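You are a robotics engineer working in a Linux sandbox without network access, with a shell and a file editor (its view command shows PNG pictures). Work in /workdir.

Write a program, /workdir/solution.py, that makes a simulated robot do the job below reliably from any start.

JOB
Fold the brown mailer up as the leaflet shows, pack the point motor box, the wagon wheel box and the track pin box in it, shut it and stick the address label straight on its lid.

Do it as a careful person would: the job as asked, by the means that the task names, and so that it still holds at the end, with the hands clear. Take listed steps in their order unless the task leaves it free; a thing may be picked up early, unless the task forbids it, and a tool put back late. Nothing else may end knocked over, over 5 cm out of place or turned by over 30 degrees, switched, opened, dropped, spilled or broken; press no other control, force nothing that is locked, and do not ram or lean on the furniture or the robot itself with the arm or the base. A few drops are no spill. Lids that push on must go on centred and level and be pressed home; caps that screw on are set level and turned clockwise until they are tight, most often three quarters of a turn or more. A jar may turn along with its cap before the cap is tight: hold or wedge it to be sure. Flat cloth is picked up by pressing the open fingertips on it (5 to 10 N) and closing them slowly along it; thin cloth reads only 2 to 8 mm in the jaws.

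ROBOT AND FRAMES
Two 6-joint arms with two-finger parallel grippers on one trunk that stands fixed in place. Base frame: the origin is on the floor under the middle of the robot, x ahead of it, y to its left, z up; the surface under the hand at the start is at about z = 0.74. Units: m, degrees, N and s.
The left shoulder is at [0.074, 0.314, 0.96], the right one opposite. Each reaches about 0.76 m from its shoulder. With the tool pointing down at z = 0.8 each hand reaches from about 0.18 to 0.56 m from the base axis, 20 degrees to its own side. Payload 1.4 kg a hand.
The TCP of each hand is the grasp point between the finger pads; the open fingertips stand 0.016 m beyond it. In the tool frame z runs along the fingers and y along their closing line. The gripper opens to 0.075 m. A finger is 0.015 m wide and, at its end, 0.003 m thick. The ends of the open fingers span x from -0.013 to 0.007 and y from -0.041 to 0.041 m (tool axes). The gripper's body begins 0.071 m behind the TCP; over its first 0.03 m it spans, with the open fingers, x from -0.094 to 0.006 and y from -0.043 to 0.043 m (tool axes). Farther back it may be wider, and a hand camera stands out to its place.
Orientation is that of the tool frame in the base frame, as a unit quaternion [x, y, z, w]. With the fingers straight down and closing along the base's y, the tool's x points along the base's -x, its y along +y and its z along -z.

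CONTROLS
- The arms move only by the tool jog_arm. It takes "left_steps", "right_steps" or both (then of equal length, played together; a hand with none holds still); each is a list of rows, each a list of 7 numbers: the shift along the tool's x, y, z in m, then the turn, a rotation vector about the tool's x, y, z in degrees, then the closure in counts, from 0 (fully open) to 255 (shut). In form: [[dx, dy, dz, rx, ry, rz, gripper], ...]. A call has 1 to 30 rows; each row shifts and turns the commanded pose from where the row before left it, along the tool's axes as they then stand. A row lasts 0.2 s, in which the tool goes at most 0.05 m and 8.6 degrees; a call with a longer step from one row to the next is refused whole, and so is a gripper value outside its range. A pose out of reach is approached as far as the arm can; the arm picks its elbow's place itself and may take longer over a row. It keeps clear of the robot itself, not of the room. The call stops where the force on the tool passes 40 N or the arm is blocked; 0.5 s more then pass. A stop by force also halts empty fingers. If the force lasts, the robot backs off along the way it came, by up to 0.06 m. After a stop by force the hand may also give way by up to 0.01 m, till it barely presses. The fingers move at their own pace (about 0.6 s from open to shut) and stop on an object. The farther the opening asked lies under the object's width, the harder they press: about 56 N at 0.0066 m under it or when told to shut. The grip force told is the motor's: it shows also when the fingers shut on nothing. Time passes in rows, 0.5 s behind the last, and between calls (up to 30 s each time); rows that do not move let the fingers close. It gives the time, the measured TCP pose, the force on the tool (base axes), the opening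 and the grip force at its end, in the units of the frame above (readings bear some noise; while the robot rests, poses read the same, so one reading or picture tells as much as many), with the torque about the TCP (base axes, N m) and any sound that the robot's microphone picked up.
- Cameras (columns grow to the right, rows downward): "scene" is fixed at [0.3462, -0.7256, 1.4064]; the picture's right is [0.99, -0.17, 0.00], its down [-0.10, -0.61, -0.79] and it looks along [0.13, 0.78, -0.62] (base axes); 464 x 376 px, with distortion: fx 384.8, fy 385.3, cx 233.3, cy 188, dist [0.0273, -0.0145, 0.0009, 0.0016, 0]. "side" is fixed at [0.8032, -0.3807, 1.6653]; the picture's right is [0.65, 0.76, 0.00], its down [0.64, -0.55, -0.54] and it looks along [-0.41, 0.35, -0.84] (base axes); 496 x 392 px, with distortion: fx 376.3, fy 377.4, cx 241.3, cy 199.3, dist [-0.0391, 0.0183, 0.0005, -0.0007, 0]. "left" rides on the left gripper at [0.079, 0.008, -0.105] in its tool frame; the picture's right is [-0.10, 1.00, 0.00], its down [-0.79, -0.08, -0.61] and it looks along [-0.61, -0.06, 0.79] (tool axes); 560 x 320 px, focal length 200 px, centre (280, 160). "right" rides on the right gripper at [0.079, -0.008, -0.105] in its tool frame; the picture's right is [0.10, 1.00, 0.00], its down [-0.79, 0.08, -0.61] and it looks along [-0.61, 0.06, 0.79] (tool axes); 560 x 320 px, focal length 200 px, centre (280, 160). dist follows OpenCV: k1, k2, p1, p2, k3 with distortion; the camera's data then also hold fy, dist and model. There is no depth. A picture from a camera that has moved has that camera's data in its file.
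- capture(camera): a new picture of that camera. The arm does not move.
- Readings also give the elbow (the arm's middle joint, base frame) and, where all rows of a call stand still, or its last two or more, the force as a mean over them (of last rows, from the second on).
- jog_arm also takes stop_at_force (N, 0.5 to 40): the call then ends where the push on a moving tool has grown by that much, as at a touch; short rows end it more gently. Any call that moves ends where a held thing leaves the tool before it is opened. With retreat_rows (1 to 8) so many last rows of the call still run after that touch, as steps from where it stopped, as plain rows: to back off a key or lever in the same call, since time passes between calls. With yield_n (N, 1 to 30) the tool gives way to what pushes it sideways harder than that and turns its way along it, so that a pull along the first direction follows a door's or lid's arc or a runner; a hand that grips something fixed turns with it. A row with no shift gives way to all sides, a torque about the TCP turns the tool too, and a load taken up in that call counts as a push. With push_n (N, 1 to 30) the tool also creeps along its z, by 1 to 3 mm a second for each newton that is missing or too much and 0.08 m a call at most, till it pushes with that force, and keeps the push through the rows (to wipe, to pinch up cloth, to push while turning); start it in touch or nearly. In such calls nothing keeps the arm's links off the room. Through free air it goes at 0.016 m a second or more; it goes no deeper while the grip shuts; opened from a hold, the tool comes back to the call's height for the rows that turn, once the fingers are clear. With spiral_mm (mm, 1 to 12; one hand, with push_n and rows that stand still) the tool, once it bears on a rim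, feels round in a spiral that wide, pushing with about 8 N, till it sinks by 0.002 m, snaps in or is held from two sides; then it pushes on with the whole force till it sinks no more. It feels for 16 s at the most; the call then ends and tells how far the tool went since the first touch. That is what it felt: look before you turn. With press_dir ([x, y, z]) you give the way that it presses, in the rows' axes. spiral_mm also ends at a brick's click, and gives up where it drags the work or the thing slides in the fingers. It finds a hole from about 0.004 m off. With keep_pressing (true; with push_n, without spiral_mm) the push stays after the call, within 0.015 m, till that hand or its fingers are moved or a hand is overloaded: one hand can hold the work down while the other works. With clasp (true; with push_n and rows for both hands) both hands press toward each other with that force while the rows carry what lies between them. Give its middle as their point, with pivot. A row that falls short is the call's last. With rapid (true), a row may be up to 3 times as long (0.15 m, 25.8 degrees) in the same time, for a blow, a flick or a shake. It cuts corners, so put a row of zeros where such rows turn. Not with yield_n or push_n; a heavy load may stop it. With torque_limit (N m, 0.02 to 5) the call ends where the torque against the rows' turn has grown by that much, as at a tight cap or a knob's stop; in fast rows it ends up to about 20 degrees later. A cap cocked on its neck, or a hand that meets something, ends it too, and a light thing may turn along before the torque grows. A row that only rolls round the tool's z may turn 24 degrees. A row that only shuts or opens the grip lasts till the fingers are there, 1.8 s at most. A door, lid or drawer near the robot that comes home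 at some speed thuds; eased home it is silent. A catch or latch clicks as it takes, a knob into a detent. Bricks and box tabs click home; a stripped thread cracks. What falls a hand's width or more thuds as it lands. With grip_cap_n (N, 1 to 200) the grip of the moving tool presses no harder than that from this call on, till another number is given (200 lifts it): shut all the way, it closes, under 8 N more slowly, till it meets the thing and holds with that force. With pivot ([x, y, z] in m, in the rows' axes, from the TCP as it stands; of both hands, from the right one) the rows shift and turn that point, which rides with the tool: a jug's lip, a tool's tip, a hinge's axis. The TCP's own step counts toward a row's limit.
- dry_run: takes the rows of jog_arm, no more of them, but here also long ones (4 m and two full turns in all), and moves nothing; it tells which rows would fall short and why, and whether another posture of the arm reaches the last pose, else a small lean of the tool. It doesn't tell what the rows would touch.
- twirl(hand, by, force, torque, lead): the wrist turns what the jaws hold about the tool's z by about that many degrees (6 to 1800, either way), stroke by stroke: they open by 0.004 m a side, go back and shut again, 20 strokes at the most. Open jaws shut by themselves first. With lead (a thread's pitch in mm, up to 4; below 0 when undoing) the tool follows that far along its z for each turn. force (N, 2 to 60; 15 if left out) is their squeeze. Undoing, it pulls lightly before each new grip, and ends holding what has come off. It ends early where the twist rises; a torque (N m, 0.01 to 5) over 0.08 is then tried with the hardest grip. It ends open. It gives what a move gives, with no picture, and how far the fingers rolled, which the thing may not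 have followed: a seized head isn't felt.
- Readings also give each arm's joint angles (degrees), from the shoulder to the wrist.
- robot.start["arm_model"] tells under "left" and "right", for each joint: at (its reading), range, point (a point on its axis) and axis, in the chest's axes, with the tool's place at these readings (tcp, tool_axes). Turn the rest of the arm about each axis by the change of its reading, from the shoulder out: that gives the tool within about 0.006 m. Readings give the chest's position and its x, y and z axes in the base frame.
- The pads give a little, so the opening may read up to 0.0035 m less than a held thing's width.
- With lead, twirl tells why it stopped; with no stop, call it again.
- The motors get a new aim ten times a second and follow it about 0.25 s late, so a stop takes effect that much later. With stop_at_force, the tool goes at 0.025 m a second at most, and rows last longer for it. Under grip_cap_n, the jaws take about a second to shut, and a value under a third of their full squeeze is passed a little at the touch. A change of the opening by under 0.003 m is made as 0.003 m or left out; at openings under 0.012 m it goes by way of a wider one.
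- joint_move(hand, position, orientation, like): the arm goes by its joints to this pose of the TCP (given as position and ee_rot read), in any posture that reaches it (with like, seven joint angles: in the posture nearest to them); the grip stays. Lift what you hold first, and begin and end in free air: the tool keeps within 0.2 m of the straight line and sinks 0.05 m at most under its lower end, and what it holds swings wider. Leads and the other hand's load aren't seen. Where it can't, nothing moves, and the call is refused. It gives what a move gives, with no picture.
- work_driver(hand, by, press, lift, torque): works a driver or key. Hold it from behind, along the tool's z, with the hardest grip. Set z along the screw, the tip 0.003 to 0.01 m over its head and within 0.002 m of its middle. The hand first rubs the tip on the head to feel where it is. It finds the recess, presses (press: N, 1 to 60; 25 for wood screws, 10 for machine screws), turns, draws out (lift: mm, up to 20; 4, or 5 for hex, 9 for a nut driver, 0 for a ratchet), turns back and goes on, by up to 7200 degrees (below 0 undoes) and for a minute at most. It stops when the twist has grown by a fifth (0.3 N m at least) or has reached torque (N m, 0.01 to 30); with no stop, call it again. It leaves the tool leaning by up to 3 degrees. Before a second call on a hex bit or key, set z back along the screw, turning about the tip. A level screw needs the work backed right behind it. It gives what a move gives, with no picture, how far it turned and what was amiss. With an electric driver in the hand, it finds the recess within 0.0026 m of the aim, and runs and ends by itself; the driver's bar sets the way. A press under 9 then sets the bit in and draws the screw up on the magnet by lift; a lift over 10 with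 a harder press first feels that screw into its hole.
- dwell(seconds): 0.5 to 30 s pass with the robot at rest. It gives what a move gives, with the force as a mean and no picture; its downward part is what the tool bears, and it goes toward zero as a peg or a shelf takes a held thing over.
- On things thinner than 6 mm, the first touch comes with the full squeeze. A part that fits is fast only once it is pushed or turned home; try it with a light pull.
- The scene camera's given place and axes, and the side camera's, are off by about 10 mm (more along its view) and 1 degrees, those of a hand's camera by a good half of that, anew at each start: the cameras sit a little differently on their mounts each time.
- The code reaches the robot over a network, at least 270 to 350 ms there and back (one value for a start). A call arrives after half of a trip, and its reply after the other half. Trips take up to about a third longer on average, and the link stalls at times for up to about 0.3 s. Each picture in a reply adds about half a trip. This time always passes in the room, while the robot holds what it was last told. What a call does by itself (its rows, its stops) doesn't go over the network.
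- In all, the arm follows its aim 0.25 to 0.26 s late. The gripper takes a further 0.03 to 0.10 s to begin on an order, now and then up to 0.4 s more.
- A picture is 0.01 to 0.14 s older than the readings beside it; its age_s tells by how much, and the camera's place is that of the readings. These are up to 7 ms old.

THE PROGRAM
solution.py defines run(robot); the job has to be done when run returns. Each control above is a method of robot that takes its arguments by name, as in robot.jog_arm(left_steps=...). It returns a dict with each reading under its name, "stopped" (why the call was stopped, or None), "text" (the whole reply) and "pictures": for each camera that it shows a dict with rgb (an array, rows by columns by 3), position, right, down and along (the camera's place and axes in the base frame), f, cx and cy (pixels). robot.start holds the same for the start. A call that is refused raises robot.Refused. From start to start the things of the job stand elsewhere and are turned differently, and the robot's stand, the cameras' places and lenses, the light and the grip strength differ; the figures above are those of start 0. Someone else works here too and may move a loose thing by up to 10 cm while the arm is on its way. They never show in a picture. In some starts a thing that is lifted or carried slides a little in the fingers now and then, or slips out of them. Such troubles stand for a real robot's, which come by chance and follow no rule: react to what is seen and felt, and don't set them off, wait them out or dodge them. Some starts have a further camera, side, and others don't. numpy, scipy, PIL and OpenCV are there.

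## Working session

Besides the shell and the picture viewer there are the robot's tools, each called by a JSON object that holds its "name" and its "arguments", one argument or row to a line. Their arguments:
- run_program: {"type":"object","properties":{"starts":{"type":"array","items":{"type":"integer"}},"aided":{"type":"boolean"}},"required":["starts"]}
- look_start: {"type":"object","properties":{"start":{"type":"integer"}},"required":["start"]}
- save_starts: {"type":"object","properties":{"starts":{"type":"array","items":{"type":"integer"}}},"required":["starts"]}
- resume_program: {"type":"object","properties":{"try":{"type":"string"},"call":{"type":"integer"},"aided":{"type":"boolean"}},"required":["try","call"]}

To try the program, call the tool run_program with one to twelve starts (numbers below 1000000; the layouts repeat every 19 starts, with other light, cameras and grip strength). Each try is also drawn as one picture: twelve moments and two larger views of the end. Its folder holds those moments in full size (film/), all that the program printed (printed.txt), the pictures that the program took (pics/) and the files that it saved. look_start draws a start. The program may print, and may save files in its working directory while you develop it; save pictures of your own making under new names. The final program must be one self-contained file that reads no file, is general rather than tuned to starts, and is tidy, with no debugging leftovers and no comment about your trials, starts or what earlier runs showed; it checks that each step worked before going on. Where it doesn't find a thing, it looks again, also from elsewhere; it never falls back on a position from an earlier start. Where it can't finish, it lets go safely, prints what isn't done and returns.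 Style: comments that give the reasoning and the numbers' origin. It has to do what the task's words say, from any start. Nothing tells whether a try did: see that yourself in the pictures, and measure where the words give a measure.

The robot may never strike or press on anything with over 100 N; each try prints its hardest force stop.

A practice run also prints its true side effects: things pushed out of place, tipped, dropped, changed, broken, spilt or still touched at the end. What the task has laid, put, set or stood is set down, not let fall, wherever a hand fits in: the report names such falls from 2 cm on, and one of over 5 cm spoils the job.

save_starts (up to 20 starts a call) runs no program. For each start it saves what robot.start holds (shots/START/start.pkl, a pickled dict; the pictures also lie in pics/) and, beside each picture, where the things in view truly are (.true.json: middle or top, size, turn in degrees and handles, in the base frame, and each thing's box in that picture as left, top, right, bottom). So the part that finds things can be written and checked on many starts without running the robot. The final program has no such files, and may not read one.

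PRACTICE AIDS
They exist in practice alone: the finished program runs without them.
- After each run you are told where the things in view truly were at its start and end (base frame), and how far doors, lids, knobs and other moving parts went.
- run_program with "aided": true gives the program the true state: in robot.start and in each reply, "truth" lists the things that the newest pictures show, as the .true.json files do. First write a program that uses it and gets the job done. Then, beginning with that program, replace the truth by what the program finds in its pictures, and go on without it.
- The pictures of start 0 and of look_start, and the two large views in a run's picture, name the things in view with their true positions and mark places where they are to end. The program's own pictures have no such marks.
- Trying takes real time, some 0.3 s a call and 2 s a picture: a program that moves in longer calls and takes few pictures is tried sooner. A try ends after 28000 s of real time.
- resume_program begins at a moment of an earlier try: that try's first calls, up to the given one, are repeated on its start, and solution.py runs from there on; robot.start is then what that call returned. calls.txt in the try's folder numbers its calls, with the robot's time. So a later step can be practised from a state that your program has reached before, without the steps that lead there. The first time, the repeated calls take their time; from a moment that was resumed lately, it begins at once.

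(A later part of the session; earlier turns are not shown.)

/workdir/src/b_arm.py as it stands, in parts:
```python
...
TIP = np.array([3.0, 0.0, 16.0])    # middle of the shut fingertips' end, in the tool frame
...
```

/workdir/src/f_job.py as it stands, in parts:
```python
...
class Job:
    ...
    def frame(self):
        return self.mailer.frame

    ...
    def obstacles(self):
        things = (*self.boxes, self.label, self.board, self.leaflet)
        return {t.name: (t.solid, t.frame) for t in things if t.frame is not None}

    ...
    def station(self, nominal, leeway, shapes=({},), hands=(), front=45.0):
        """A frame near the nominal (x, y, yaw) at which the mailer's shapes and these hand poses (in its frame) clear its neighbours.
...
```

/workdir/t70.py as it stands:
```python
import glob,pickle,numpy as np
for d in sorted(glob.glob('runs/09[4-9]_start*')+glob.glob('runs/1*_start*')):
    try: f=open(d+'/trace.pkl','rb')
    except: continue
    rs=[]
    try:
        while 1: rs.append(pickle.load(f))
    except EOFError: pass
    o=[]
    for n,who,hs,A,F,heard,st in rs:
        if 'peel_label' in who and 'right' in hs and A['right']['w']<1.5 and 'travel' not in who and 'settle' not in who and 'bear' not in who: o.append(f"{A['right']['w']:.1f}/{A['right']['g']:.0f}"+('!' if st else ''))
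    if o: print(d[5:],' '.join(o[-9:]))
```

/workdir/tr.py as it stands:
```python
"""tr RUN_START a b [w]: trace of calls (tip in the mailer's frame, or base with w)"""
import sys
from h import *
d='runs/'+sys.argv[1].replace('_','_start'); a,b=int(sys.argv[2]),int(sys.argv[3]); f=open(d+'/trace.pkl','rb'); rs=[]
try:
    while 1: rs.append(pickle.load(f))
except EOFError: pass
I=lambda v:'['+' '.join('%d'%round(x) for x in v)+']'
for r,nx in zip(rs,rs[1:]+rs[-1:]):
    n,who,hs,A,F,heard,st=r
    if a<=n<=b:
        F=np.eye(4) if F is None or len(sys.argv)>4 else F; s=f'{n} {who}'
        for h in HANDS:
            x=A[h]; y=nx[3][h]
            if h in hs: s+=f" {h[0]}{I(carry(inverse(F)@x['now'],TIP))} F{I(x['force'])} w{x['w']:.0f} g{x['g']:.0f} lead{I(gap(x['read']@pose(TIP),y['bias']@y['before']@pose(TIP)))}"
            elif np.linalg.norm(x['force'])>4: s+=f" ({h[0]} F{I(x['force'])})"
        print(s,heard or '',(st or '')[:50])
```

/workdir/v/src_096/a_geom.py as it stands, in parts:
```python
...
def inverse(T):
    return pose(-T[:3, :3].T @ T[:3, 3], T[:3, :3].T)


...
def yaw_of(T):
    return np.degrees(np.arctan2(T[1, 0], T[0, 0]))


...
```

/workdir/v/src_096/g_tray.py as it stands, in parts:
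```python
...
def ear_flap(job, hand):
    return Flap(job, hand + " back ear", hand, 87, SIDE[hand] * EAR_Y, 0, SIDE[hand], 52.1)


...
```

```bash
cd /workdir; for d in 100_start84 101_start85 102_start103; do tail -n 4 runs/$d/log.txt | cut -c1-200; done; python3 t70.py | tail -3; python3 tr.py 100_84 44 62 w | cut -c1-130; sed -n 30,99p h.py | cut -c1-220
```

```text
  File "/workdir/src/k_label.py", line 48, in peel_label
    raise Trouble("the feeder has been moved")
lib.Trouble: the feeder has been moved

    grip -3 (45, 12, 1)
   STOP 54 stopped in row 1 (right hand): the held thing left the tool; the commanded pose is now the measured one
   STOP 56 stopped in row 1 (right hand): the held thing left the tool; the commanded pose is now the measured one
   RESULT 0.2 53.0 [ 1.1 -2.4 45.4] -88.0 50
    grip 6 (45, 0, -1)
   RESULT 0.4 58.8 [ 1.5  2.2 45.1] -87.0 48
100_start84 0.0/41 0.0/41
101_start85 0.0/39 0.0/39 0.2/53 0.2/53
102_start103 0.0/44 0.0/45 0.4/59 0.4/59
46 travel:132 approach:167 r[416 4 840] F[0 0 1] w0 g40 lead[79 -293 -1 0 0 -35]  
50 approach:174 peel_label:42 r[414 1 837] F[1 0 0] w0 g41 lead[78 -291 2 0 0 -35]  
51 settle:384 approach:175 r[493 -290 840] F[1 0 -1] w0 g40 lead[-102 -284 1 0 0 -35]  
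52 settle:384 approach:175 r[493 -290 842] F[1 0 0] w0 g40 lead[-104 -283 0 0 0 -35]  
53 settle:384 approach:175 r[490 -291 839] F[1 0 0] w0 g41 lead[-102 -282 1 0 0 -35]  
54 touch:354 peel_label:43 r[487 -291 814] F[-4 0 6] w0 g41 lead[-106 -277 -6 1 1 -34]  
55 bear:348 touch:355 r[488 -291 814] F[-4 0 4] w0 g41 lead[-106 -277 -6 1 1 -34]  
56 peel_label:44 body2:14 r[429 -338 815] F[-1 0 2] w32 g0 lead[-118 -239 1 0 0 -35]  
57 settle:384 peel_label:45 r[429 -337 815] F[0 1 0] w32 g0 lead[-119 -239 1 0 0 -35]  
58 settle:384 peel_label:45 r[428 -337 815] F[-1 0 0] w32 g0 lead[-119 -238 1 0 0 -35]  
59 settle:384 peel_label:45 r[427 -337 815] F[0 0 0] w32 g0 lead[-118 -238 1 0 0 -35]  
            r=getattr(s.r,n)(**k); s.n+=1
            if n=='capture': s.eat(r)
            if r.get('stopped'): s.p('   STOP',s.n,r['stopped'][:110])
            for key in r:
                if 'sound' in key or 'hear' in key or 'reach' in key: s.p('   NOTE',s.n,key[:30],str(r[key])[:80]); open('notes.txt','a').write(r['text']+'\n')
            return r
        return f
    def p(s,*a): print(*[round(float(x),1) if isinstance(x,(float,np.floating)) else x for x in a],file=s.f,flush=True)
    def true_angles(s,since=-1): return {TN[n]:t['now'] for n,t in s.T.items() if 'now' in t and t['n']>since and n in TN}
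    def true_frame(s,n='brown mailer',a=90):
        m=s.T.get(n); return m and level(m['centre'][0]*1000,m['centre'][1]*1000,m['yaw']+a,TABLE if n=='brown mailer' else m['centre'][2]*1000)
B=None
def log(*a): B.p(*a) if B else print(*a)
lib.log=log; lib.B_LOG=lambda *a: (B or 'grip' in a[0]) and a[1]<(10 if B else 6) and log(*a)
_look=Rig.look
def look(rig,c):
    v=_look(rig,c); v.grey=rig.greys[c]
    if B: v.n=B.n; pickle.dump(('view',B.n,v,B.T),B.vf); B.vf.flush()
    return v
Rig.look=look
_see=Job.see
def see(job,first=None,ranges=None,*a,**k):
    creases=ranges or {}
    if not B: return _see(job,first,creases,*a,**k)
    n=B.n; pickle.dump(('see',n,job.mailer,(first,creases,a,k)),B.vf); who=sys._getframe(1).f_code.co_name; F0=job.frame
    try: f=_see(job,first,creases,*a,**k)
    except Trouble: log(f'[{B.n}] {who} LOST',{short(c):round(x) for c,x in B.true_angles(n).items() if abs(x-job.angles[c])>5}); raise
    A=B.true_angles(n); F=B.true_frame(); d=gap(F0,job.frame)[[0,1,5]]
    out=' '.join(f"{short(c)}={job.angles[c]:.0f}"+(f"/{A[c]:.0f}" if c in A else '') for c in CREASES if c in creases or c in A and abs(A[c]-job.angles[c])>5)
    if who in('approach','drive') and not creases and not out and abs(d).max()<(5 if who=='approach' else 12) and f.share>.65 and B.T['brown mailer']['tilt']<2: return f
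    log(f'[{B.n}] {who} {B.n-n}v {f.share:.2f}/{f.met}','moved%s'%d if abs(d).max()>2.5 else '','e%s'%gap(F,job.frame)[[0,1,5]].round() if F is not None else '',('TILT%s'%B.T['brown mailer']['tilt'] if F is not None and 
    return f
Job.see=see
def check(job,tag):
    pickle.dump((B.n,job,B.T),open(f'ck_{tag}.pkl','wb')); log('CHECK',tag,B.n,f'{time.time()-B.t0:.0f}s cpu{time.process_time():.0f}',job.frame[:2,3].round(),round(yaw_of(job.frame)))
lib.B_MARK=lambda job,tag:check(job,tag) if B else MARKS.append(f"{tag}({job.frame[0,3]:.0f},{job.frame[1,3]:.0f},{yaw_of(job.frame):.0f})")
MARKS=[]
def runner(robot,body,ck=None):
    global B,JOB
    B=Rec(robot)
    if ck: B.n,job,B.T=pickle.load(open(ck,'rb')); job.rig.robot=B; job.__dict__.update({'tipped':False,**job.__dict__}); job.rig.__dict__.setdefault('clicks',0); [a.__dict__.setdefault('bias',np.eye(4)) for a in job.arm
    else: job=Job(B)
    JOB=job
    try:
        for tag in body(job) or (): check(job,tag)
    except Exception: log(traceback.format_exc()[-700:])
    finally: job.__dict__.pop('see',0); pickle.dump((B.n,job,B.T),open('ck_last.pkl','wb'))
def records(d):
    f=open(d+'/views.pkl','rb')
    while True:
        try: yield pickle.load(f)
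        except EOFError: return
def bright(v,k=1): return cv2.resize((255*(v.rgb/255.)**0.75).astype(np.uint8),None,fx=k,fy=k,interpolation=cv2.INTER_CUBIC)
def sheet(ims,cols=2,path='/workdir/v/a.png'):
    H,W=max(i.shape[0] for i in ims),max(i.shape[1] for i in ims); ims=[np.pad(i,((0,H-i.shape[0]),(0,W-i.shape[1]),(0,0))) for i in ims]
    while len(ims)%cols: ims.append(0*ims[0])
    cv2.imwrite(path,np.vstack([np.hstack(ims[i:i+cols]) for i in range(0,len(ims),cols)])[...,::-1])
def dbg(v,k=1):
    im=bright(v,k)
    if hasattr(v,'dbg'):
      for t,o,ok,uv,n in zip(*v.dbg): cv2.circle(im,tuple(int(c) for c in (uv+n*o*ok+.5)*k),1 if k>1 else 0,[(0,255,255),(0,255,0),(255,0,255)][t] if ok and abs(o)<1 else (255,0,0),-1)
    return im[::-1,::-1] if v.hand else im
def tframe(T,n='brown mailer',a=90):
    m=T[n]; return level(m['centre'][0]*1000,m['centre'][1]*1000,m['yaw']+a,TABLE if n=='brown mailer' else m['centre'][2]*1000)
lib.print=lambda *a: log('  !!',*a)
SPY=set()
_play=Rig.play
def play(rig,paths,*a,**k):
    f=sys._getframe(1); g=f; who=[]
    while g and len(who)<2:
```

```bash
cd /workdir; b() { echo "H.lib.GRIP_X=$1
peel_label(job); arm=job.arms['right']; job.rig.look('right'); t=H.B.T['address label']; log('   RESULT',arm.opening,arm.squeeze,carry(inverse(arm.now()),np.array(t['centre'])*1000),t['yaw'],t['tilt'])"; }; ./mk 097_84:fake "$(b -33.0)" 097_85:fake "$(b -23.0)"; ./lg 098_93 cal last 60; echo; ./lg 098_80 front last 50
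```

```text
097_84 ['CHECK fake 43 60s cpu7']
097_85 ['CHECK fake 35 49s cpu7']
CHECK cal 43 100s cpu8 [443 -125] -15
 NOTE 81 left hand out of reach, approa row 2 (row 2: the arm would meet the robot's body; short by 0.004 m and 0.0 degr
 NOTE 85 left hand out of reach, approa row 1 (row 1: the arm would meet the robot's body; short by 0.003 m and 1.0 degr
[86] check 1v 0.93/201 moved[-2.6 5.1 -0.3] e[0 -5 1] 
[112] check 1v 0.95/218 e[-1 -4 1] 
[137] check 1v 0.96/230 e[-0 -3 1] 
[165] check 1v 0.96/229 e[-1 -4 0] 
, in runner
lib.Defeat: moving the mailer


CHECK front 423 902s cpu50 [440 5] -2
[424] take_front 1v 0.85/298 e[1 -1 0] back=39/31
[427] approach 1v 0.63/100 e[-0 0 0] back=39/31
[436] check 1v 0.82/368 e[0 -1 -0] back=39/32
[439] approach 1v 0.70/226 e[-0 -0 -0] back=39/32
[447] approach 1v 0.75/114 e[2 -0 -0] LFear=-25/-25
[458] check 2v 0.86/566 e[1 -1 -0] front=89/90 LFear=88/89
 STOP 460 stopped in row 6 (left hand): the force on the tool passed its limit at 40 N (the readings are from after the 
 !! turning the right front ear in: the left arm was stopped on its way: stopped in row 6 (left hand): the force on the tool passed its limi
[470] check 4v 0.83/970 moved[17.2 26.6 -4.3] e[-9 -1 -1] TILT30 front=92 RFear=-26/-25
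[472] approach 1v 0.85/293 e[-9 -1 -0] TILT30 
[479] approach 1v 0.94/144 moved[4 0.8 -0.4] e[1 2 0] RFear=-25/-25
[492] check 2v 0.81/568 e[0 -0 -0] front=91/92 RFear=90/89
CHECK twisted 492 1096s cpu65 [390 15] -5
[497] take_front 4v 0.43/551 moved[-6.6 0.9 0.7] e[-12 2 1] TILT19 
[502] approach 4v 0.50/549 moved[6.1 -1.1 -0.8] e[-5 1 -0] TILT19 
 !! moving the mailer: the left hand finds no free way to [336 40 850]
[517] check 4v 0.84/974 moved[3.3 -0.8 -0.1] e[-8 2 -0] TILT32 
[518] take_front 1v 0.91/391 e[-9 1 -0] TILT32 
[520] approach 1v 0.91/201 e[-10 1 -0] TILT32 back=38/33
 bear 0 10 [0.1 -1.2 9.2] 756.1
[544] check 4v 0.71/628 moved[-32.3 1.3 -0.3] e[-8 1 -0] TILT32 front=91/84 back=38/32
[545] take_front 1v 0.83/265 e[-10 1 -0] TILT32 front=91/84 back=38/32
 bias 9 left [-1 4 -8 2 -0 -0] [0 -0 -2]
[551] approach 4v 0.74/725 moved[-44.6 -3 3.1] e[-10 1 -0] TILT33 front=91/76 back=39/33
[553] approach 1v 0.84/188 e[-11 1 -0] TILT33 front=91/76
 !! moving the mailer: the left hand finds no free way to [230 7 850]
[564] check 1v 0.67/304 e[-0 0 -0] 
[565] take_front 1v 0.68/310 e[-0 -0 -0] 
[568] approach 2v 0.70/387 e[-1 1 -0] front=91/76 back=38/33
[585] check 4v 0.80/853 moved[-29.1 -5.8 -0.1] e[-9 1 -0] TILT33 front=91/84 back=38/33
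lib.Defeat: moving the mailer
```

{"name": "resume_program", "arguments": {
  "try": "097_start84",
  "call": 43,
  "aided": true
}}

```text
start 84: the program ran to its end; ended at 105 s after 25 calls; force stops 0; side effects: parcel label is still touched; picture: runs/103_start84/film.png
truly, at the start (base frame, m): brown mailer middle [0.436, 0.028, 0.741], turned -93.0 degrees; point motor box middle [0.53, 0.509, 0.754], turned -21.0 degrees; brown mailer inside top [0.44, 0.028, 0.743], turned -93.0 degrees; wagon wheel box middle [0.501, 0.432, 0.754], turned -21.0 degrees; track pin box middle [0.471, 0.355, 0.754], turned -21.0 degrees; address label middle [0.488, -0.339, 0.815], turned -86.0 degrees; brown mailer left front ear middle [0.35, 0.148, 0.741], turned to -0.0 degrees (shut 90.0, open 0.0); brown mailer left inner wall middle [0.446, 0.237, 0.741], turned to 0.0 degrees (shut 90.0, open 0.0); brown mailer left wall top middle [0.444, 0.198, 0.741], turned to 0.0 degrees (shut 90.0, open 0.0); brown mailer left outer wall middle [0.442, 0.158, 0.741], turned to -0.0 degrees (shut 90.0, open 0.0); label feeder middle [0.531, -0.336, 0.777], turned -86.0 degrees; brown mailer right inner wall middle [0.426, -0.18, 0.741], turned to 0.0 degrees (shut 90.0, open 0.0); brown mailer front wall middle [0.343, 0.033, 0.741], turned to 0.0 degrees (shut 90.0, open 0.0); brown mailer left back ear middle [0.533, 0.139, 0.741], turned to 0.0 degrees (shut 90.0, open 0.0); brown mailer right wall top middle [0.428, -0.141, 0.741], turned to 0.0 degrees (shut 90.0, open 0.0); order board middle [0.501, 0.434, 0.743], turned -21.0 degrees
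truly, at the end (base frame, m): brown mailer middle [0.436, 0.028, 0.741], turned -93.0 degrees; point motor box middle [0.53, 0.509, 0.754], turned -21.0 degrees; brown mailer inside top [0.44, 0.028, 0.743], turned -93.0 degrees; wagon wheel box middle [0.501, 0.432, 0.754], turned -21.0 degrees; track pin box middle [0.471, 0.355, 0.754], turned -21.0 degrees; address label middle [0.441, -0.34, 0.882], turned -85.0 degrees; label feeder middle [0.531, -0.336, 0.777], turned -86.0 degrees; brown mailer right inner wall middle [0.426, -0.18, 0.741], turned to 0.0 degrees (shut 90.0, open 0.0); brown mailer right wall top middle [0.428, -0.141, 0.741], turned to 0.0 degrees (shut 90.0, open 0.0); brown mailer left inner wall middle [0.446, 0.237, 0.741], turned to 0.0 degrees (shut 90.0, open 0.0); order board middle [0.501, 0.434, 0.743], turned -21.0 degrees; brown mailer right outer wall middle [0.43, -0.101, 0.741], turned to -0.0 degrees (shut 90.0, open 0.0); brown mailer left wall top middle [0.444, 0.198, 0.741], turned to 0.0 degrees (shut 90.0, open 0.0); brown mailer left front ear middle [0.35, 0.148, 0.741], turned to -0.0 degrees (shut 90.0, open 0.0); brown mailer right front ear middle [0.339, -0.082, 0.741], turned to -0.0 degrees (shut 90.0, open 0.0); brown mailer right back ear middle [0.522, -0.091, 0.741], turned to 0.0 degrees (shut 90.0, open 0.0)
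truly, parts that move: brown mailer left front ear turns from 90 (shut) to 0 (open) degrees: -0 at the start, -0 to -0 on the way, -0 at the end; brown mailer left inner wall turns from 90 (shut) to 0 (open) degrees: 0 at the start, 0 to 0 on the way, 0 at the end; brown mailer left wall top turns from 90 (shut) to 0 (open) degrees: 0 at the start, 0 to 0 on the way, 0 at the end; brown mailer left outer wall turns from 90 (shut) to 0 (open) degrees: -0 at the start, -0 to -0 on the way, -0 at the end; brown mailer right inner wall turns from 90 (shut) to 0 (open) degrees: 0 at the start, 0 to 0 on the way, 0 at the end; brown mailer front wall turns from 90 (shut) to 0 (open) degrees: 0 at the start, 0 to 0 on the way, 0 at the end; brown mailer left back ear turns from 90 (shut) to 0 (open) degrees: 0 at the start, 0 to 0 on the way, 0 at the end; brown mailer right wall top turns from 90 (shut) to 0 (open) degrees: 0 at the start, 0 to 0 on the way, 0 at the end
```

{"name": "resume_program", "arguments": {
  "try": "097_start85",
  "call": 35,
  "aided": true
}}

```text
start 85: the program ran to its end; ended at 97 s after 28 calls; force stops 0; side effects: parcel label is still touched; picture: runs/104_start85/film.png
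truly, at the start (base frame, m): brown mailer middle [0.331, -0.071, 0.741], turned -98.0 degrees; point motor box middle [0.609, 0.331, 0.754], turned -46.0 degrees; brown mailer inside top [0.335, -0.072, 0.743], turned -98.0 degrees; wagon wheel box middle [0.55, 0.273, 0.754], turned -46.0 degrees; track pin box middle [0.492, 0.216, 0.754], turned -46.0 degrees; address label middle [0.417, -0.453, 0.815], turned -86.0 degrees; brown mailer front wall middle [0.239, -0.059, 0.741], turned to 0.0 degrees (shut 90.0, open 0.0); brown mailer right front ear middle [0.225, -0.174, 0.741], turned to -0.0 degrees (shut 90.0, open 0.0); brown mailer left front ear middle [0.256, 0.055, 0.741], turned to -0.0 degrees (shut 90.0, open 0.0); brown mailer right outer wall middle [0.314, -0.2, 0.741], turned to -0.0 degrees (shut 90.0, open 0.0); brown mailer left outer wall middle [0.348, 0.057, 0.741], turned to -0.0 degrees (shut 90.0, open 0.0); brown mailer back wall middle [0.424, -0.084, 0.741], turned to -0.0 degrees (shut 90.0, open 0.0); brown mailer right wall top middle [0.309, -0.24, 0.741], turned to 0.0 degrees (shut 90.0, open 0.0); brown mailer left wall top middle [0.354, 0.097, 0.741], turned to 0.0 degrees (shut 90.0, open 0.0); brown mailer right back ear middle [0.407, -0.198, 0.741], turned to 0.0 degrees (shut 90.0, open 0.0); brown mailer left back ear middle [0.437, 0.031, 0.741], turned to 0.0 degrees (shut 90.0, open 0.0)
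truly, at the end (base frame, m): brown mailer middle [0.331, -0.071, 0.741], turned -98.0 degrees; point motor box middle [0.609, 0.331, 0.754], turned -46.0 degrees; brown mailer inside top [0.335, -0.072, 0.743], turned -98.0 degrees; wagon wheel box middle [0.55, 0.273, 0.754], turned -46.0 degrees; track pin box middle [0.492, 0.216, 0.754], turned -46.0 degrees; address label middle [0.361, -0.458, 0.889], turned -87.0 degrees; label feeder middle [0.46, -0.45, 0.777], turned -86.0 degrees; brown mailer right inner wall middle [0.304, -0.279, 0.741], turned to 0.0 degrees (shut 90.0, open 0.0); brown mailer right wall top middle [0.309, -0.24, 0.741], turned to 0.0 degrees (shut 90.0, open 0.0); brown mailer right outer wall middle [0.314, -0.2, 0.741], turned to -0.0 degrees (shut 90.0, open 0.0); brown mailer left inner wall middle [0.359, 0.136, 0.741], turned to 0.0 degrees (shut 90.0, open 0.0); brown mailer right back ear middle [0.407, -0.198, 0.741], turned to 0.0 degrees (shut 90.0, open 0.0); order board middle [0.552, 0.275, 0.743], turned -46.0 degrees; brown mailer left wall top middle [0.354, 0.097, 0.741], turned to 0.0 degrees (shut 90.0, open 0.0); brown mailer right lid wing middle [0.499, -0.204, 0.741], turned to 0.0 degrees (shut 90.0, open 0.0); brown mailer right front ear middle [0.225, -0.174, 0.741], turned to -0.0 degrees (shut 90.0, open 0.0)
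truly, parts that move: brown mailer front wall turns from 90 (shut) to 0 (open) degrees: 0 at the start, 0 to 0 on the way, 0 at the end; brown mailer right front ear turns from 90 (shut) to 0 (open) degrees: -0 at the start, -0 to -0 on the way, -0 at the end; brown mailer left front ear turns from 90 (shut) to 0 (open) degrees: -0 at the start, -0 to -0 on the way, -0 at the end; brown mailer right outer wall turns from 90 (shut) to 0 (open) degrees: -0 at the start, -0 to -0 on the way, -0 at the end; brown mailer left outer wall turns from 90 (shut) to 0 (open) degrees: -0 at the start, -0 to -0 on the way, -0 at the end; brown mailer back wall turns from 90 (shut) to 0 (open) degrees: -0 at the start, -0 to -0 on the way, -0 at the end; brown mailer right wall top turns from 90 (shut) to 0 (open) degrees: 0 at the start, 0 to 0 on the way, 0 at the end; brown mailer left wall top turns from 90 (shut) to 0 (open) degrees: 0 at the start, 0 to 0 on the way, 0 at the end
```

```bash
cd /workdir; for d in 103_start84 104_start85; do tail -n 4 runs/$d/log.txt | cut -c1-200; done; cat src/g_tray.py
```

```text
    grip 6 (45, 0, -1)
   RESULT 0.3 59.1 [-1.8  2.3 52.9] -85.0 49
    grip -3 (45, 12, 1)
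   STOP 57 stopped in row 1 (right hand): the held thing left the tool; the commanded pose is now the measured one
   RESULT 0.2 52.7 [ 4.1 -2.2 41.2] -87.0 50


# ---------------------------------------------------------------- folding the tray

FINGERS_ON_CARD = tuple("fingers " + name for name in PANELS)


def shift_mailer(job, choose, move):
    """Bring the mailer to the place that `choose` picks, by the given way of moving it."""
    def check():
        job.see()
        return np.linalg.norm(gap(job.frame, choose()) * (1, 1, 1, 1, 1, 3)) < 9

    if choose() is not job.frame:
        job.insist("moving the mailer", lambda: move(job, choose()), check)


def slide(job, goal):
    """Move the blank by fingertips pressed on its side walls, which still lie flat.

    A fingertip grips card only a little better than card grips the table. So one hand drives and
    presses hard; the other is only a light pivot, for as long as the blank has to turn.
    """
    spots = {hand: (0, 128 * k, 0) for hand, k in SIDE.items()}
    pivot, driver = sorted(HANDS, key=lambda h: np.linalg.norm(carry(goal, spots[h]) - carry(job.frame, spots[h])))
    rig, arm = job.rig, job.arms[driver]

    def turned():
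        return about(carry(job.frame, spots[pivot]), UP, gap(job.frame, goal)[5]) @ job.frame

    def press(hand, force, frames):
        k = SIDE[hand]
        keys = [tool((x, k * 128, 0), (forward, -12 * k), -facing * k)
                for x, forward, facing in product((0, 20, -20, 40), (12, 0, -10, 25), (0, 40, 80, 110))]
        mailers = [Mailer(frame, job.angles) for frame in frames]
        key = job.feasible(hand, [(T, [(raised(m.frame @ T, 16), m) for m in mailers]) for T in keys], 0)
        job.approach(hand, lambda: raised(job.frame @ key, 16 + job.tilt(key[0, 3])), 0)
        job.press(hand, raised(job.frame @ key, CARD + 1), force)

    def drive(target):
        """The soft wrist trails by up to 30 mm and digs in or eases off as it does: hence short, watched steps."""
        for _ in range(10):
            tip = carry(arm.now(), TIP)
            on_card = carry(inverse(job.frame), tip)
            way = carry(target(), on_card) - tip
            if np.linalg.norm(way) < 4 or not covers(driver + " outer", on_card[None, :2], 3)[0]:
                return
            share = min(1, 28 / np.linalg.norm(way))
            step = share * way + np.clip((arm.force[2] - 14) / 3, -2.5, 5) * UP
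            stopped = rig.go(driver, pose(step) @ arm.true(arm.aim_q), speed=50, slack=20, may_stop=True)
            job.mailer = Mailer(between(job.frame, target(), 0.7 * share), job.angles)
            job.see()
            if stopped:
                return

    turning = abs(gap(job.frame, goal)[5]) > 1.5
    if turning:
        press(pivot, 5, [job.frame])
    press(driver, 14, [job.frame, turned(), goal, pose(30 * unit(goal[:3, 3] - turned()[:3, 3])) @ goal])   # the command leads the hand
    if turning:
        drive(turned)
        job.lift(pivot)
    drive(lambda: goal)
    job.lift(driver)


class Flap:
    """A panel that is raised off the table: a frame on its crease, the side (y) that it lies to, and its width."""

    def __init__(self, job, name, hand, x, y, yaw, side, width):
        self.job, self.name, self.hand, self.side, self.width = job, name, hand, side, width
        self.on_mailer = level(x, y, yaw, 0)

    @property
    def crease(self):
        return self.job.frame @ self.on_mailer

    def key(self, out, z, lean, pitch, on):
        """The hand across the crease, leaning outward, with its point `on` so far out and up."""
        return self.crease @ fork((0, self.side * out, z), -self.side * lean, pitch, 0, on)


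def nip(job, flap):
    """Give a flat flap its first few degrees.

    No finger gets under card that lies on the table. So one fingertip stands hard on the crease,
    the other is squeezed against the cut edge, and the hand rocks about the first.
    """
    rig, hand, k, r, top = job.rig, flap.hand, flap.side, flap.width, 31.0
    arm, opening = job.arms[hand], min(r + 3, OPEN)
    outer, inner = TIP + (0, k * opening / 2, 0), TIP - (0, k * (opening / 2 + 1.5), 0)
    pitch = job.feasible(hand, [(p, [(flap.key(r, 2, a, p, outer), job.mailer) for a in (6, -top)]) for p in (0, 7, 14)],
                         int(opening), FINGERS_ON_CARD, spare=25)
    edge = np.array([np.interp(pitch, (0, 3), (0, 5)), 0, 0])       # pitched, the tip stands on its corner

    job.approach(hand, lambda: flap.key(r + 6, 12, 6, pitch, outer), opening)
    rig.touch(hand, flap.key(r + 6, 0, 6, pitch, outer + edge), outer + edge)
    rig.go(hand, flap.key(r + 6, 0.5, 6, pitch, outer + edge), flap.key(r - 1.5, 0.5, 6, pitch, outer + edge), speed=20, on=outer)
    stance = flap.key(r - 1, 0, np.degrees(CARD / opening), pitch, outer + edge)
    rig.go(hand, arm.pressing(stance, -8 * UP, TIP), arm.pressing(stance, -24 * UP, 0.8 * inner + 0.2 * outer), speed=25)
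    for less in (6, 9, 12, 15):     # beyond about 8 N the inner tip would slip
        rig.grasp(hand, opening - less, may_stop=True)
        if arm.squeeze > 4.5:
            break

    def rocked(angle):
        T = about(carry(stance, inner), flap.crease[:3, 0], k * angle) @ stance
        return arm.pressing(T, -np.interp(angle, (0, 14), (24, 14)) * UP, inner)

    rig.go(hand, *map(rocked, np.linspace(0, top, 4)[1:]), speed=25, on=inner, slack=25, may_stop=True)
    rig.go(hand, rocked(0.4 * top), speed=25, on=inner, slack=25, may_stop=True)
    rig.grasp(hand, min(opening + 4, OPEN))
    here, away = arm.now(), k * flap.crease[:3, 1]
    rig.go(hand, here, pose(4 * away + 6 * UP) @ here, pose(6 * away + 25 * UP) @ here, speed=40, slack=25)
    job.see(hand, {flap.name: (-1, 20)}, least=2, doubt=1.2)


def fold_key(flap, angle, top, opening, lean, pitches):
    """The hand whose outer pad carries the flap at this angle, on the way from where it rests to `top`."""
    r = flap.width
    depth = np.clip((r * sind(flap.job.angles[flap.name]) - 1) / cosd(lean), 6, 14)
    # At first the flap's edge rests on the pad; once the flap is steeper than the finger, the tip bears on its face.
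    steep = angle > 90 - lean
    out = r - np.interp(angle, (90 - lean, 110 - lean), (depth, max(depth, 13))) if steep else r
    return flap.key(out * cosd(angle) + CARD / 2 * sind(angle), out * sind(angle) + CARD / 2 * (1 - cosd(angle)),
                    np.interp(angle, (90 - lean, max(top, 100)), (lean, 0)), np.interp(angle, (15, 85), pitches),
                    TIP + (0, flap.side * opening / 2, 0 if steep else -depth))


def fold(job, flap, top, spots, opening, force, pitches=(0, 0)):
    """Get a finger under a flap that stands off the table, and bend it over to `top`; the other hand holds the blank down."""
    rig, hand, k, arm = job.rig, flap.hand, flap.side, job.arms[flap.hand]
    pad, rest = TIP + (0, k * opening / 2, 0), job.angles[flap.name]
    angles = np.linspace(max(rest, np.degrees(5.8 / flap.width)), top, 2 + int((top - rest) / 14))

    def outside(lean, out, up):
        return pose(k * out * flap.crease[:3, 1] + up * UP) @ fold_key(flap, angles[0], top, opening, lean, pitches)

    def pushed(angle, force):
        """Low down, 1.5 N more keep the pad against the edge, which it lifts by friction."""
        push = (0, -k * (force * sind(angle) + 1.5 * cosd(angle) * (angle < 60)), force * cosd(angle))
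        return arm.pressing(key(angle), flap.crease[:3, :3] @ push, pad)

    def key(angle):
        return fold_key(flap, angle, top, opening, lean, pitches)

    pitches = job.feasible(hand, [(p, [(fold_key(flap, top, top, opening, 28, p), job.mailer.folded({flap.name: top}))])
                                  for p in np.add.outer((0, 8, 16), pitches)], opening, FINGERS_ON_CARD)
    lean = job.feasible(hand, [(a, [(outside(a, 14, 0), job.mailer)]) for a in (28, 24, 20, 15)], opening, FINGERS_ON_CARD)
    job.hold(other_hand(hand), spots, 23, [key(a) for a in angles[::-3]], [{flap.name: a} for a in angles[::-3]])
    job.approach(hand, lambda: outside(lean, 14, 12), opening)
    rig.skim(hand, outside(lean, 10, 0))
    rig.go(hand, outside(lean, -1.5, 0), speed=50, on=pad)
    rig.go(hand, *(pushed(a, force * min(1, 0.5 + (a - rest) / 60)) for a in angles[1:]), speed=60, on=pad)
    if top > 130:       # now a degree is a mm, so the blank's slip and the wrist's give are taken out
        job.expect({flap.name: top - 8})
        job.see(other_hand(hand))
        for _ in range(3):
            rig.go(hand, pose(carry(key(top), pad) - carry(arm.now(), pad)) @ arm.true(arm.aim_q), speed=30, on=pad)
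    rig.go(hand, *(pushed(a, 0) for a in np.linspace(top, kept(top) - 15, 5)), speed=80, on=pad)
    job.expect({flap.name: kept(top)})
    rig.go(hand, pose(5 * k * flap.crease[:3, 1] + 40 * UP) @ arm.true(arm.aim_q), slack=20)
    job.lift(other_hand(hand))


def kept(peak):
    """The angle that this card keeps after a crease has been bent to `peak`; the rest springs back."""
    return 0.6 * (peak - 12)


def stand_up(job, flap, wanted, least, others=(), **how):
    """Nip and overbend a flat flap until it stands by itself at about the wanted angle."""
    name, tops = flap.name, [10 + wanted / 0.6]

    def act():
        if job.angles[name] < 4:
            nip(job, flap)
        if job.angles[name] > wanted - 25:     # it has fallen short; it must not go too far either
            tops.append(min(tops[-1] + min((wanted - job.angles[name]) / 0.6, 7), 172))
        if job.angles[name] >= 4:
            fold(job, flap, tops[-1], **how)

    def check():
        job.see(flap.hand, {name: (0, 106), **dict.fromkeys(others, (-50, 6))}, least=3 if others else 2, doubt=2.5)
        return job.angles[name] >= least

    job.insist(f"folding the {name} panel", act, check, 6)


def ear_flap(job, hand):
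    return Flap(job, hand + " back ear", hand, 87, SIDE[hand] * EAR_Y, 0, SIDE[hand], 52.1)


def ear_key(job, back, pitch, at=(95, 36)):
    """The right hand on the upright right back ear, by which the back wall is turned."""
    ear = unfold({"back": back, "right back ear": 90})["right back ear"]
    return job.frame @ fork(carry(ear, (at[0], -EAR_Y - at[1], CARD / 2)), 0, pitch, 0, (3, 0, 7))


def stroke(job, peak, at=(95, 36), pitches=range(55, 20, -3)):
    """Pinch the ear and pitch the hand with it: the grip is rigid, so the wall turns and the floor stays down.

    The wall gets as near to `peak` as the hand's pitch allows. Returns the poses by the wall's angle, and that angle.
    """
    rig, start = job.rig, job.angles["back"]

    def pitch(angle, choices):
        options = [(p, [(withdrawn(ear_key(job, angle, p, at), d), job.mailer.folded({"back": angle})) for d in (0, 10)]) for p in choices]
        return job.feasible("right", options, 10, ("fingers right back ear", "fingers back", "fingers right outer"), 5, 0)

    last = pitch(peak, pitches)
    first = pitch(start, np.arange(max(last - peak + start, -24), last + 4, 3))
    peak = min(peak, start + last - first)

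    def key(angle):
        return ear_key(job, angle, first + angle - start, at)

    job.approach("right", lambda: withdrawn(key(start), 35), 22, ranges={"back": (start - 6, start + 6)} if start else {})
    start = job.angles["back"]
    rig.go("right", key(start))
    rig.settle("right")
    rig.pinch("right", 0.8, 4.5)
    job.busy.add("right")
    rig.go("right", *(raised(key(a), -1) for a in np.linspace(start, peak, 8)[1:]), speed=50)
    job.expect({"back": peak})
    return key, peak


def raise_back(job):
    """Bend the back wall until it rests at over 33 degrees: less, and the lid's weight would tip the blank."""
    peaks = [0]

    def act():
        if job.angles["back"] > 20 and job.frame[0, 3] < 325:      # the raised lid now clears the leaflet
            shift_mailer(job, lambda: job.station((345, 0, 0), (10, 50, 7)), slide)
        if job.tipped:
            job.hold("left", [(-30, 125), (-30, 60), (0, 140)], 10, [ear_key(job, a, a - 40) for a in (30, 60, 90)], [{}, {"back": 97}])
        else:
            job.park("left")    # the lid's wing swings up through where that hand has been holding
        key, peak = stroke(job, 97)
        peaks.append(peak)
        rest = 24 + 0.48 * (peak - 59)      # less than card keeps, for the lid hangs on it
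        job.rig.go("right", *(raised(key(a), -1) for a in np.linspace(peak, rest, 5)[1:]), speed=50)
        job.expect({"back": rest})
        job.release("right", 16, 35)
        job.lift(*job.busy)

    def check():
        job.see("right", {"back": (0, 48)}, least=2, doubt=1)
        return job.angles["back"] > (33 if peaks[-1] > 94 else 38)

    job.insist("raising the back wall", act, check, 6)


def raise_front(job):
    """First up, with the floor held down close to the crease; then over, with the holding hand out of the wall's way."""
    hand = "left" if job.frame[1, 3] > -5 else "right"
    k, how, ears = SIDE[hand], {"opening": 30, "force": 4, "pitches": (10, 40)}, [h + " front ear" for h in HANDS]
    stand_up(job, Flap(job, "front", hand, -HALF_X, 35 * k, -90 * k, -k, 72.6), 55, 35,
             spots=[(x, -k * y) for y in (35, 50) for x in (-15, -5, 5)], **how)
    stand_up(job, Flap(job, "front", hand, -HALF_X, -20 * k, -90 * k, -k, 72.6), 88.5, 86.5, ears,
             spots=[(x, -k * y) for y in (110, 130) for x in (25, 10, 40)], **how)
    # Both ears have dragged over the table and lean out alike; one that is badly seen passes for straight.
    job.expect(dict.fromkeys(ears, min(job.angles[name] for name in ears)))


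def front_ear_key(job, hand, angle, out=37.0):
    """From above on a front ear, with the camera toward its crease, so that the last joint turns it."""
    k = SIDE[hand]
    ear = job.mailer.folded({hand + " front ear": angle}).panel(hand + " front ear")
    return ear @ astride((-HALF_X - 47, k * (EAR_Y + out), CARD / 2), (1, 0, 0), (0, -k, 0))


def turn_front_ear(job, hand):
    rig, name, k = job.rig, hand + " front ear", SIDE[hand]

    def key(angle):
        return front_ear_key(job, hand, angle)

    def act():
        # The wrist does not turn as far back as the ear stands, so the closing jaws first gather the ear in.
        options = [(a, [(key(a), job.mailer)]) for a in max(job.angles[name], 0) + np.arange(0, 45, 4)]
        first, top = 4 + job.feasible(hand, options, 12, FINGERS_ON_CARD), 162

        def over():
            return pose(carry(front_ear_key(job, hand, job.angles[name], 34), TIP) - carry(key(first), TIP)) @ key(first)

        if other_hand(hand) not in job.busy:
            job.hold(other_hand(hand), [(0, -k * 130), (-15, -k * 150)], 16, [key(a) for a in (first, 60, 110, 140, top)],
                     [{}, {"back": 90}])
        span = (-50 if job.angles[name] < 30 else job.angles[name] - 20, job.angles[name] + 20)
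        job.approach(hand, lambda: withdrawn(over(), 45), 50, ranges={name: span}, doubt=4)
        rig.go(hand, over(), (key(first), 12), speed=50)
        rig.pinch(hand, 0.8, 4.5)
        rig.go(hand, *map(key, np.linspace(first, top, 13)[1:]))
        rig.wait(1)
        rig.go(hand, *map(key, np.linspace(top, 90, 7)[1:]))
        job.expect({name: 90})
        job.release(hand)

    def check():
        job.see(hand, {"front": (76, 100), name: (-50, 110)}, least=2)
        return job.angles[name] > 82

    job.insist(f"turning the {name} in", act, check)


def take_front(job, hand, goal, y=24, pitches=(0, 15, 30, -15)):
    """Pinch the upright front wall, in a way that reaches to the goal as well; returns the hand's pose on the mailer."""
    k, ends = SIDE[hand], (job.mailer, Mailer(goal, job.angles))
    keys = [unfold(job.angles)["front"] @ astride((-HALF_X - 48, y * k, CARD / 2), (cosd(p), -k * sind(p), 0), (0, k, 0)) for p in pitches]
    key = job.feasible(hand, [(T, [(withdrawn(m.frame @ T, d), m) for m in ends for d in (0, 45)]) for T in keys], 48, FINGERS_ON_CARD)
    job.lift(*job.busy)
    job.see()
    if job.tipped:
        job.hold(other_hand(hand), [(20, -k * 140)], 10, [job.frame @ key])
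    job.approach(hand, lambda: withdrawn(job.frame @ key, 45), 48)     # wide, for the wall may lean by 20 degrees
    job.rig.go(hand, job.frame @ key)
    job.rig.pinch(hand, 0.8, 4.5)
    job.lift(*job.busy)
    job.busy.add(hand)
    return key


def drag(job, goal):
    """Move the mailer by its front wall; the other hand needs its side wall flat, to press a tipped blank down."""
    hand = HANDS[int(job.frame[1, 3] + goal[1, 3] < -60 and job.angles["left outer"] < 10)]
    key = take_front(job, hand, goal)
    carry_along(job, hand, lambda: job.frame @ key, goal)
    job.release(hand, 36)


def carry_along(job, hand, key, goal):
    """Take the mailer by a wall to the goal, 3 mm off the table: dragged under the arm's weight, the wall would bend."""
    keys, start = [], job.frame
    for t in (0, 0.25, 0.5, 0.75, 1):
        job.mailer = Mailer(between(start, goal, t), job.angles)
        keys.append(raised(key(), 3))
    job.rig.go(hand, *keys, speed=70)
    job.rig.settle(hand, 1.5)
    job.rig.go(hand, key(), speed=25)


def fold_ends(job):
    """Front and back walls up and the four ears in."""
    nips = [(ear_flap(job, hand).key(58, 0, 28, 0, TIP + (0, k * 27, 0)), 55) for hand, k in SIDE.items()]
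    nips = [(inverse(job.frame) @ T, w) for T, w in nips]
    shift_mailer(job, lambda: job.station((345, 0, 0), (18, 40, 7), hands=nips), slide)
    for hand, k in SIDE.items():
        stand_up(job, ear_flap(job, hand), 90, 82, spots=[(90, -k * 45), (40, -k * 50), (30, -k * 125)], opening=50, force=2)
    B_MARK(job, "ears")
    raise_back(job)
    shift_mailer(job, lambda: job.station((430, 0, 0), (12, 45, 7), [{"back": 33}], front=138), slide)
    B_MARK(job, "back")
    raise_front(job)
    B_MARK(job, "front")
    shift_mailer(job, lambda: side_station(job, "left", -10), drag)
    turn_front_ear(job, "left")
    job.lift("right")
    turn_front_ear(job, "right")    # the left hand stays, for now the blank would tip
    B_MARK(job, "twisted")
```

```bash
cd /workdir; cat > t71.py <<'E'
from h import *
n,job,T=pickle.load(open('runs/098_start93/ck_last.pkl','rb'))
nips = [(ear_flap(job, hand).key(58, 0, 28, 0, TIP + (0, k * 27, 0)), 55) for hand, k in SIDE.items()]
nips = [(inverse(job.frame) @ T, w) for T, w in nips]
S=job.station((345, 0, 0), (18, 40, 7), hands=nips)
print(job.frame[:2,3],yaw_of(job.frame),S[:2,3],yaw_of(S),job.edge)
for n,(s,F) in job.obstacles().items(): print(n,F[:2,3],yaw_of(F))
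E
python3 t71.py; python3 tr.py 098_93 86 165 w | grep -v settle | cut -c1-140 | head -48
```

```text
[345.1 -11.4] 0.10722893930530568 [354. -20.] 0.0 309.74401098767515
point motor box [483.  229.6] 111.74999999999999
wagon wheel box [557.9 256.3] 112.31249999999999
track pin box [634.5 287.2] 111.74999999999999
label [ 530.6 -425.2] -25.874999999999993
board [557.6 256.8] 112.37500000000001
leaflet [ 828.6 -152.1] -10.3125
87 travel:132 approach:167 (l F[2 -5 13]) r[339 -141 758] F[1 0 1] w0 g36 lead[0 -1 -2 0 0 0]  
89 approach:174 slide:37 (l F[2 -5 13]) r[337 -140 757] F[0 0 1] w0 g36 lead[1 -2 -1 0 0 0]  
92 touch:354 press:238 (l F[2 -6 12]) r[333 -148 741] F[-1 -2 12] w0 g36 lead[0 -2 -4 -1 0 0]  
93 slide:50 slide:63 (l F[2 -6 11]) r[334 -149 744] F[-4 1 12] w0 g36 lead[14 -7 -5 -2 -3 0]  
95 slide:50 slide:63 (l F[2 -4 13]) r[339 -151 744] F[-5 1 9] w0 g36 lead[24 -12 -6 -4 -6 0]  
97 slide:50 slide:63 (l F[2 -4 13]) r[349 -155 744] F[-7 2 10] w0 g36 lead[28 -15 -7 -4 -7 0]  
99 slide:50 slide:63 (l F[1 -5 12]) r[358 -159 744] F[-6 2 11] w0 g36 lead[33 -17 -9 -5 -8 0]  
101 slide:50 slide:63 (l F[1 -6 12]) r[366 -163 744] F[-7 3 14] w0 g36 lead[37 -19 -10 -6 -9 1]  
103 slide:50 slide:63 (l F[1 -5 12]) r[378 -169 744] F[-7 3 11] w0 g36 lead[37 -19 -9 -6 -8 1]  
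105 slide:50 slide:63 (l F[2 -6 13]) r[388 -175 743] F[-8 4 15] w0 g37 lead[38 -20 -10 -6 -9 1]  
107 slide:50 slide:63 (l F[2 -6 12]) r[399 -181 744] F[-7 4 12] w0 g36 lead[38 -21 -10 -6 -9 1]  
109 slide:50 slide:63 (l F[2 -5 13]) r[413 -189 741] F[-7 5 11] w0 g36 lead[35 -19 -9 -5 -8 1]  
111 lift:243 slide:64 (l F[2 -5 14]) r[417 -186 766] F[1 0 -1] w0 g36 lead[-1 0 2 0 0 0]  
113 travel:132 approach:167 (l F[2 -6 13]) r[342 -139 756] F[1 0 -1] w0 g37 lead[2 -1 0 0 0 0]  
115 approach:174 slide:37 (l F[2 -4 14]) r[343 -140 756] F[-1 1 0] w0 g37 lead[1 -1 0 0 0 0]  
118 touch:354 press:238 (l F[0 -6 13]) r[340 -147 741] F[0 -2 8] w0 g37 lead[-1 -2 -4 0 0 0]  
119 bear:348 touch:355 (l F[1 -5 12]) r[339 -147 740] F[-1 -2 15] w0 g36 lead[0 -2 -5 -1 0 0]  
120 slide:50 slide:63 (l F[2 -6 13]) r[341 -149 744] F[-4 2 10] w0 g36 lead[7 -8 -5 -2 -2 0]  
122 slide:50 slide:63 (l F[1 -6 12]) r[342 -150 744] F[-5 2 12] w0 g36 lead[17 -15 -6 -4 -4 0]  
124 slide:50 slide:63 (l F[2 -5 13]) r[347 -153 744] F[-6 2 10] w0 g36 lead[21 -19 -7 -5 -5 1]  
126 slide:50 slide:63 (l F[1 -5 13]) r[352 -158 744] F[-5 4 9] w0 g36 lead[25 -22 -8 -6 -6 1]  
128 slide:50 slide:63 (l F[1 -5 14]) r[359 -164 743] F[-6 5 12] w0 g36 lead[28 -24 -9 -7 -7 1]  
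130 slide:50 slide:63 (l F[2 -5 12]) r[366 -170 743] F[-6 5 11] w0 g36 lead[31 -26 -10 -7 -7 1]  
132 slide:50 slide:63 (l F[2 -4 12]) r[375 -177 743] F[-7 5 14] w0 g37 lead[31 -26 -11 -7 -7 1]  
134 slide:50 slide:63 (l F[1 -6 12]) r[380 -182 743] F[-7 7 11] w0 g36 lead[35 -29 -11 -8 -8 1]  
136 lift:243 slide:64 (l F[2 -5 15]) r[382 -177 767] F[0 0 0] w0 g36 lead[2 -1 1 0 0 0]  
138 travel:132 approach:167 (l F[1 -3 14]) r[343 -140 756] F[1 0 -3] w0 g36 lead[2 0 0 0 0 -1]  
140 approach:174 slide:37 (l F[2 -5 14]) r[343 -139 755] F[0 -1 -1] w0 g36 lead[1 -1 1 0 0 0]  
143 touch:354 press:238 (l F[2 -5 13]) r[340 -145 742] F[0 0 4] w0 g36 lead[0 -2 -3 -1 0 0]  
144 bear:348 touch:355 (l F[2 -5 12]) r[339 -145 741] F[-2 -3 17] w0 g36 lead[0 -2 -5 -1 0 0]  
145 bear:348 touch:355 (l F[2 -6 12]) r[339 -144 741] F[-1 -3 16] w0 g37 lead[0 -2 -4 -1 0 0]  
146 slide:50 slide:63 (l F[1 -6 14]) r[341 -147 744] F[-3 2 7] w0 g36 lead[8 -8 -4 -2 -2 0]  
148 slide:50 slide:63 (l F[2 -4 13]) r[342 -148 744] F[-5 2 11] w0 g36 lead[16 -16 -6 -4 -4 0]  
150 slide:50 slide:63 (l F[2 -5 14]) r[346 -151 744] F[-5 3 8] w0 g36 lead[20 -20 -7 -6 -5 0]  
152 slide:50 slide:63 (l F[1 -4 14]) r[352 -157 744] F[-5 4 11] w0 g36 lead[23 -22 -9 -6 -6 1]  
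154 slide:50 slide:63 (l F[2 -4 13]) r[358 -162 744] F[-5 4 11] w0 g36 lead[26 -25 -10 -7 -6 1]  
156 slide:50 slide:63 (l F[2 -5 12]) r[363 -166 743] F[-6 5 13] w0 g36 lead[30 -29 -11 -8 -7 1]  
158 slide:50 slide:63 (l F[2 -5 13]) r[370 -174 744] F[-6 6 14] w0 g36 lead[32 -29 -12 -8 -8 1]  
160 slide:50 slide:63 (l F[2 -4 14]) r[378 -181 744] F[-6 5 16] w0 g36 lead[33 -30 -12 -9 -8 1]  
162 slide:50 slide:63 (l F[1 -5 13]) r[387 -188 743] F[-7 5 11] w0 g36 lead[33 -30 -11 -8 -8 1]  
164 lift:243 slide:64 (l F[2 -4 15]) r[392 -183 769] F[0 0 -2] w0 g37 lead[28 -35 -37 -10 -7 1]  
```

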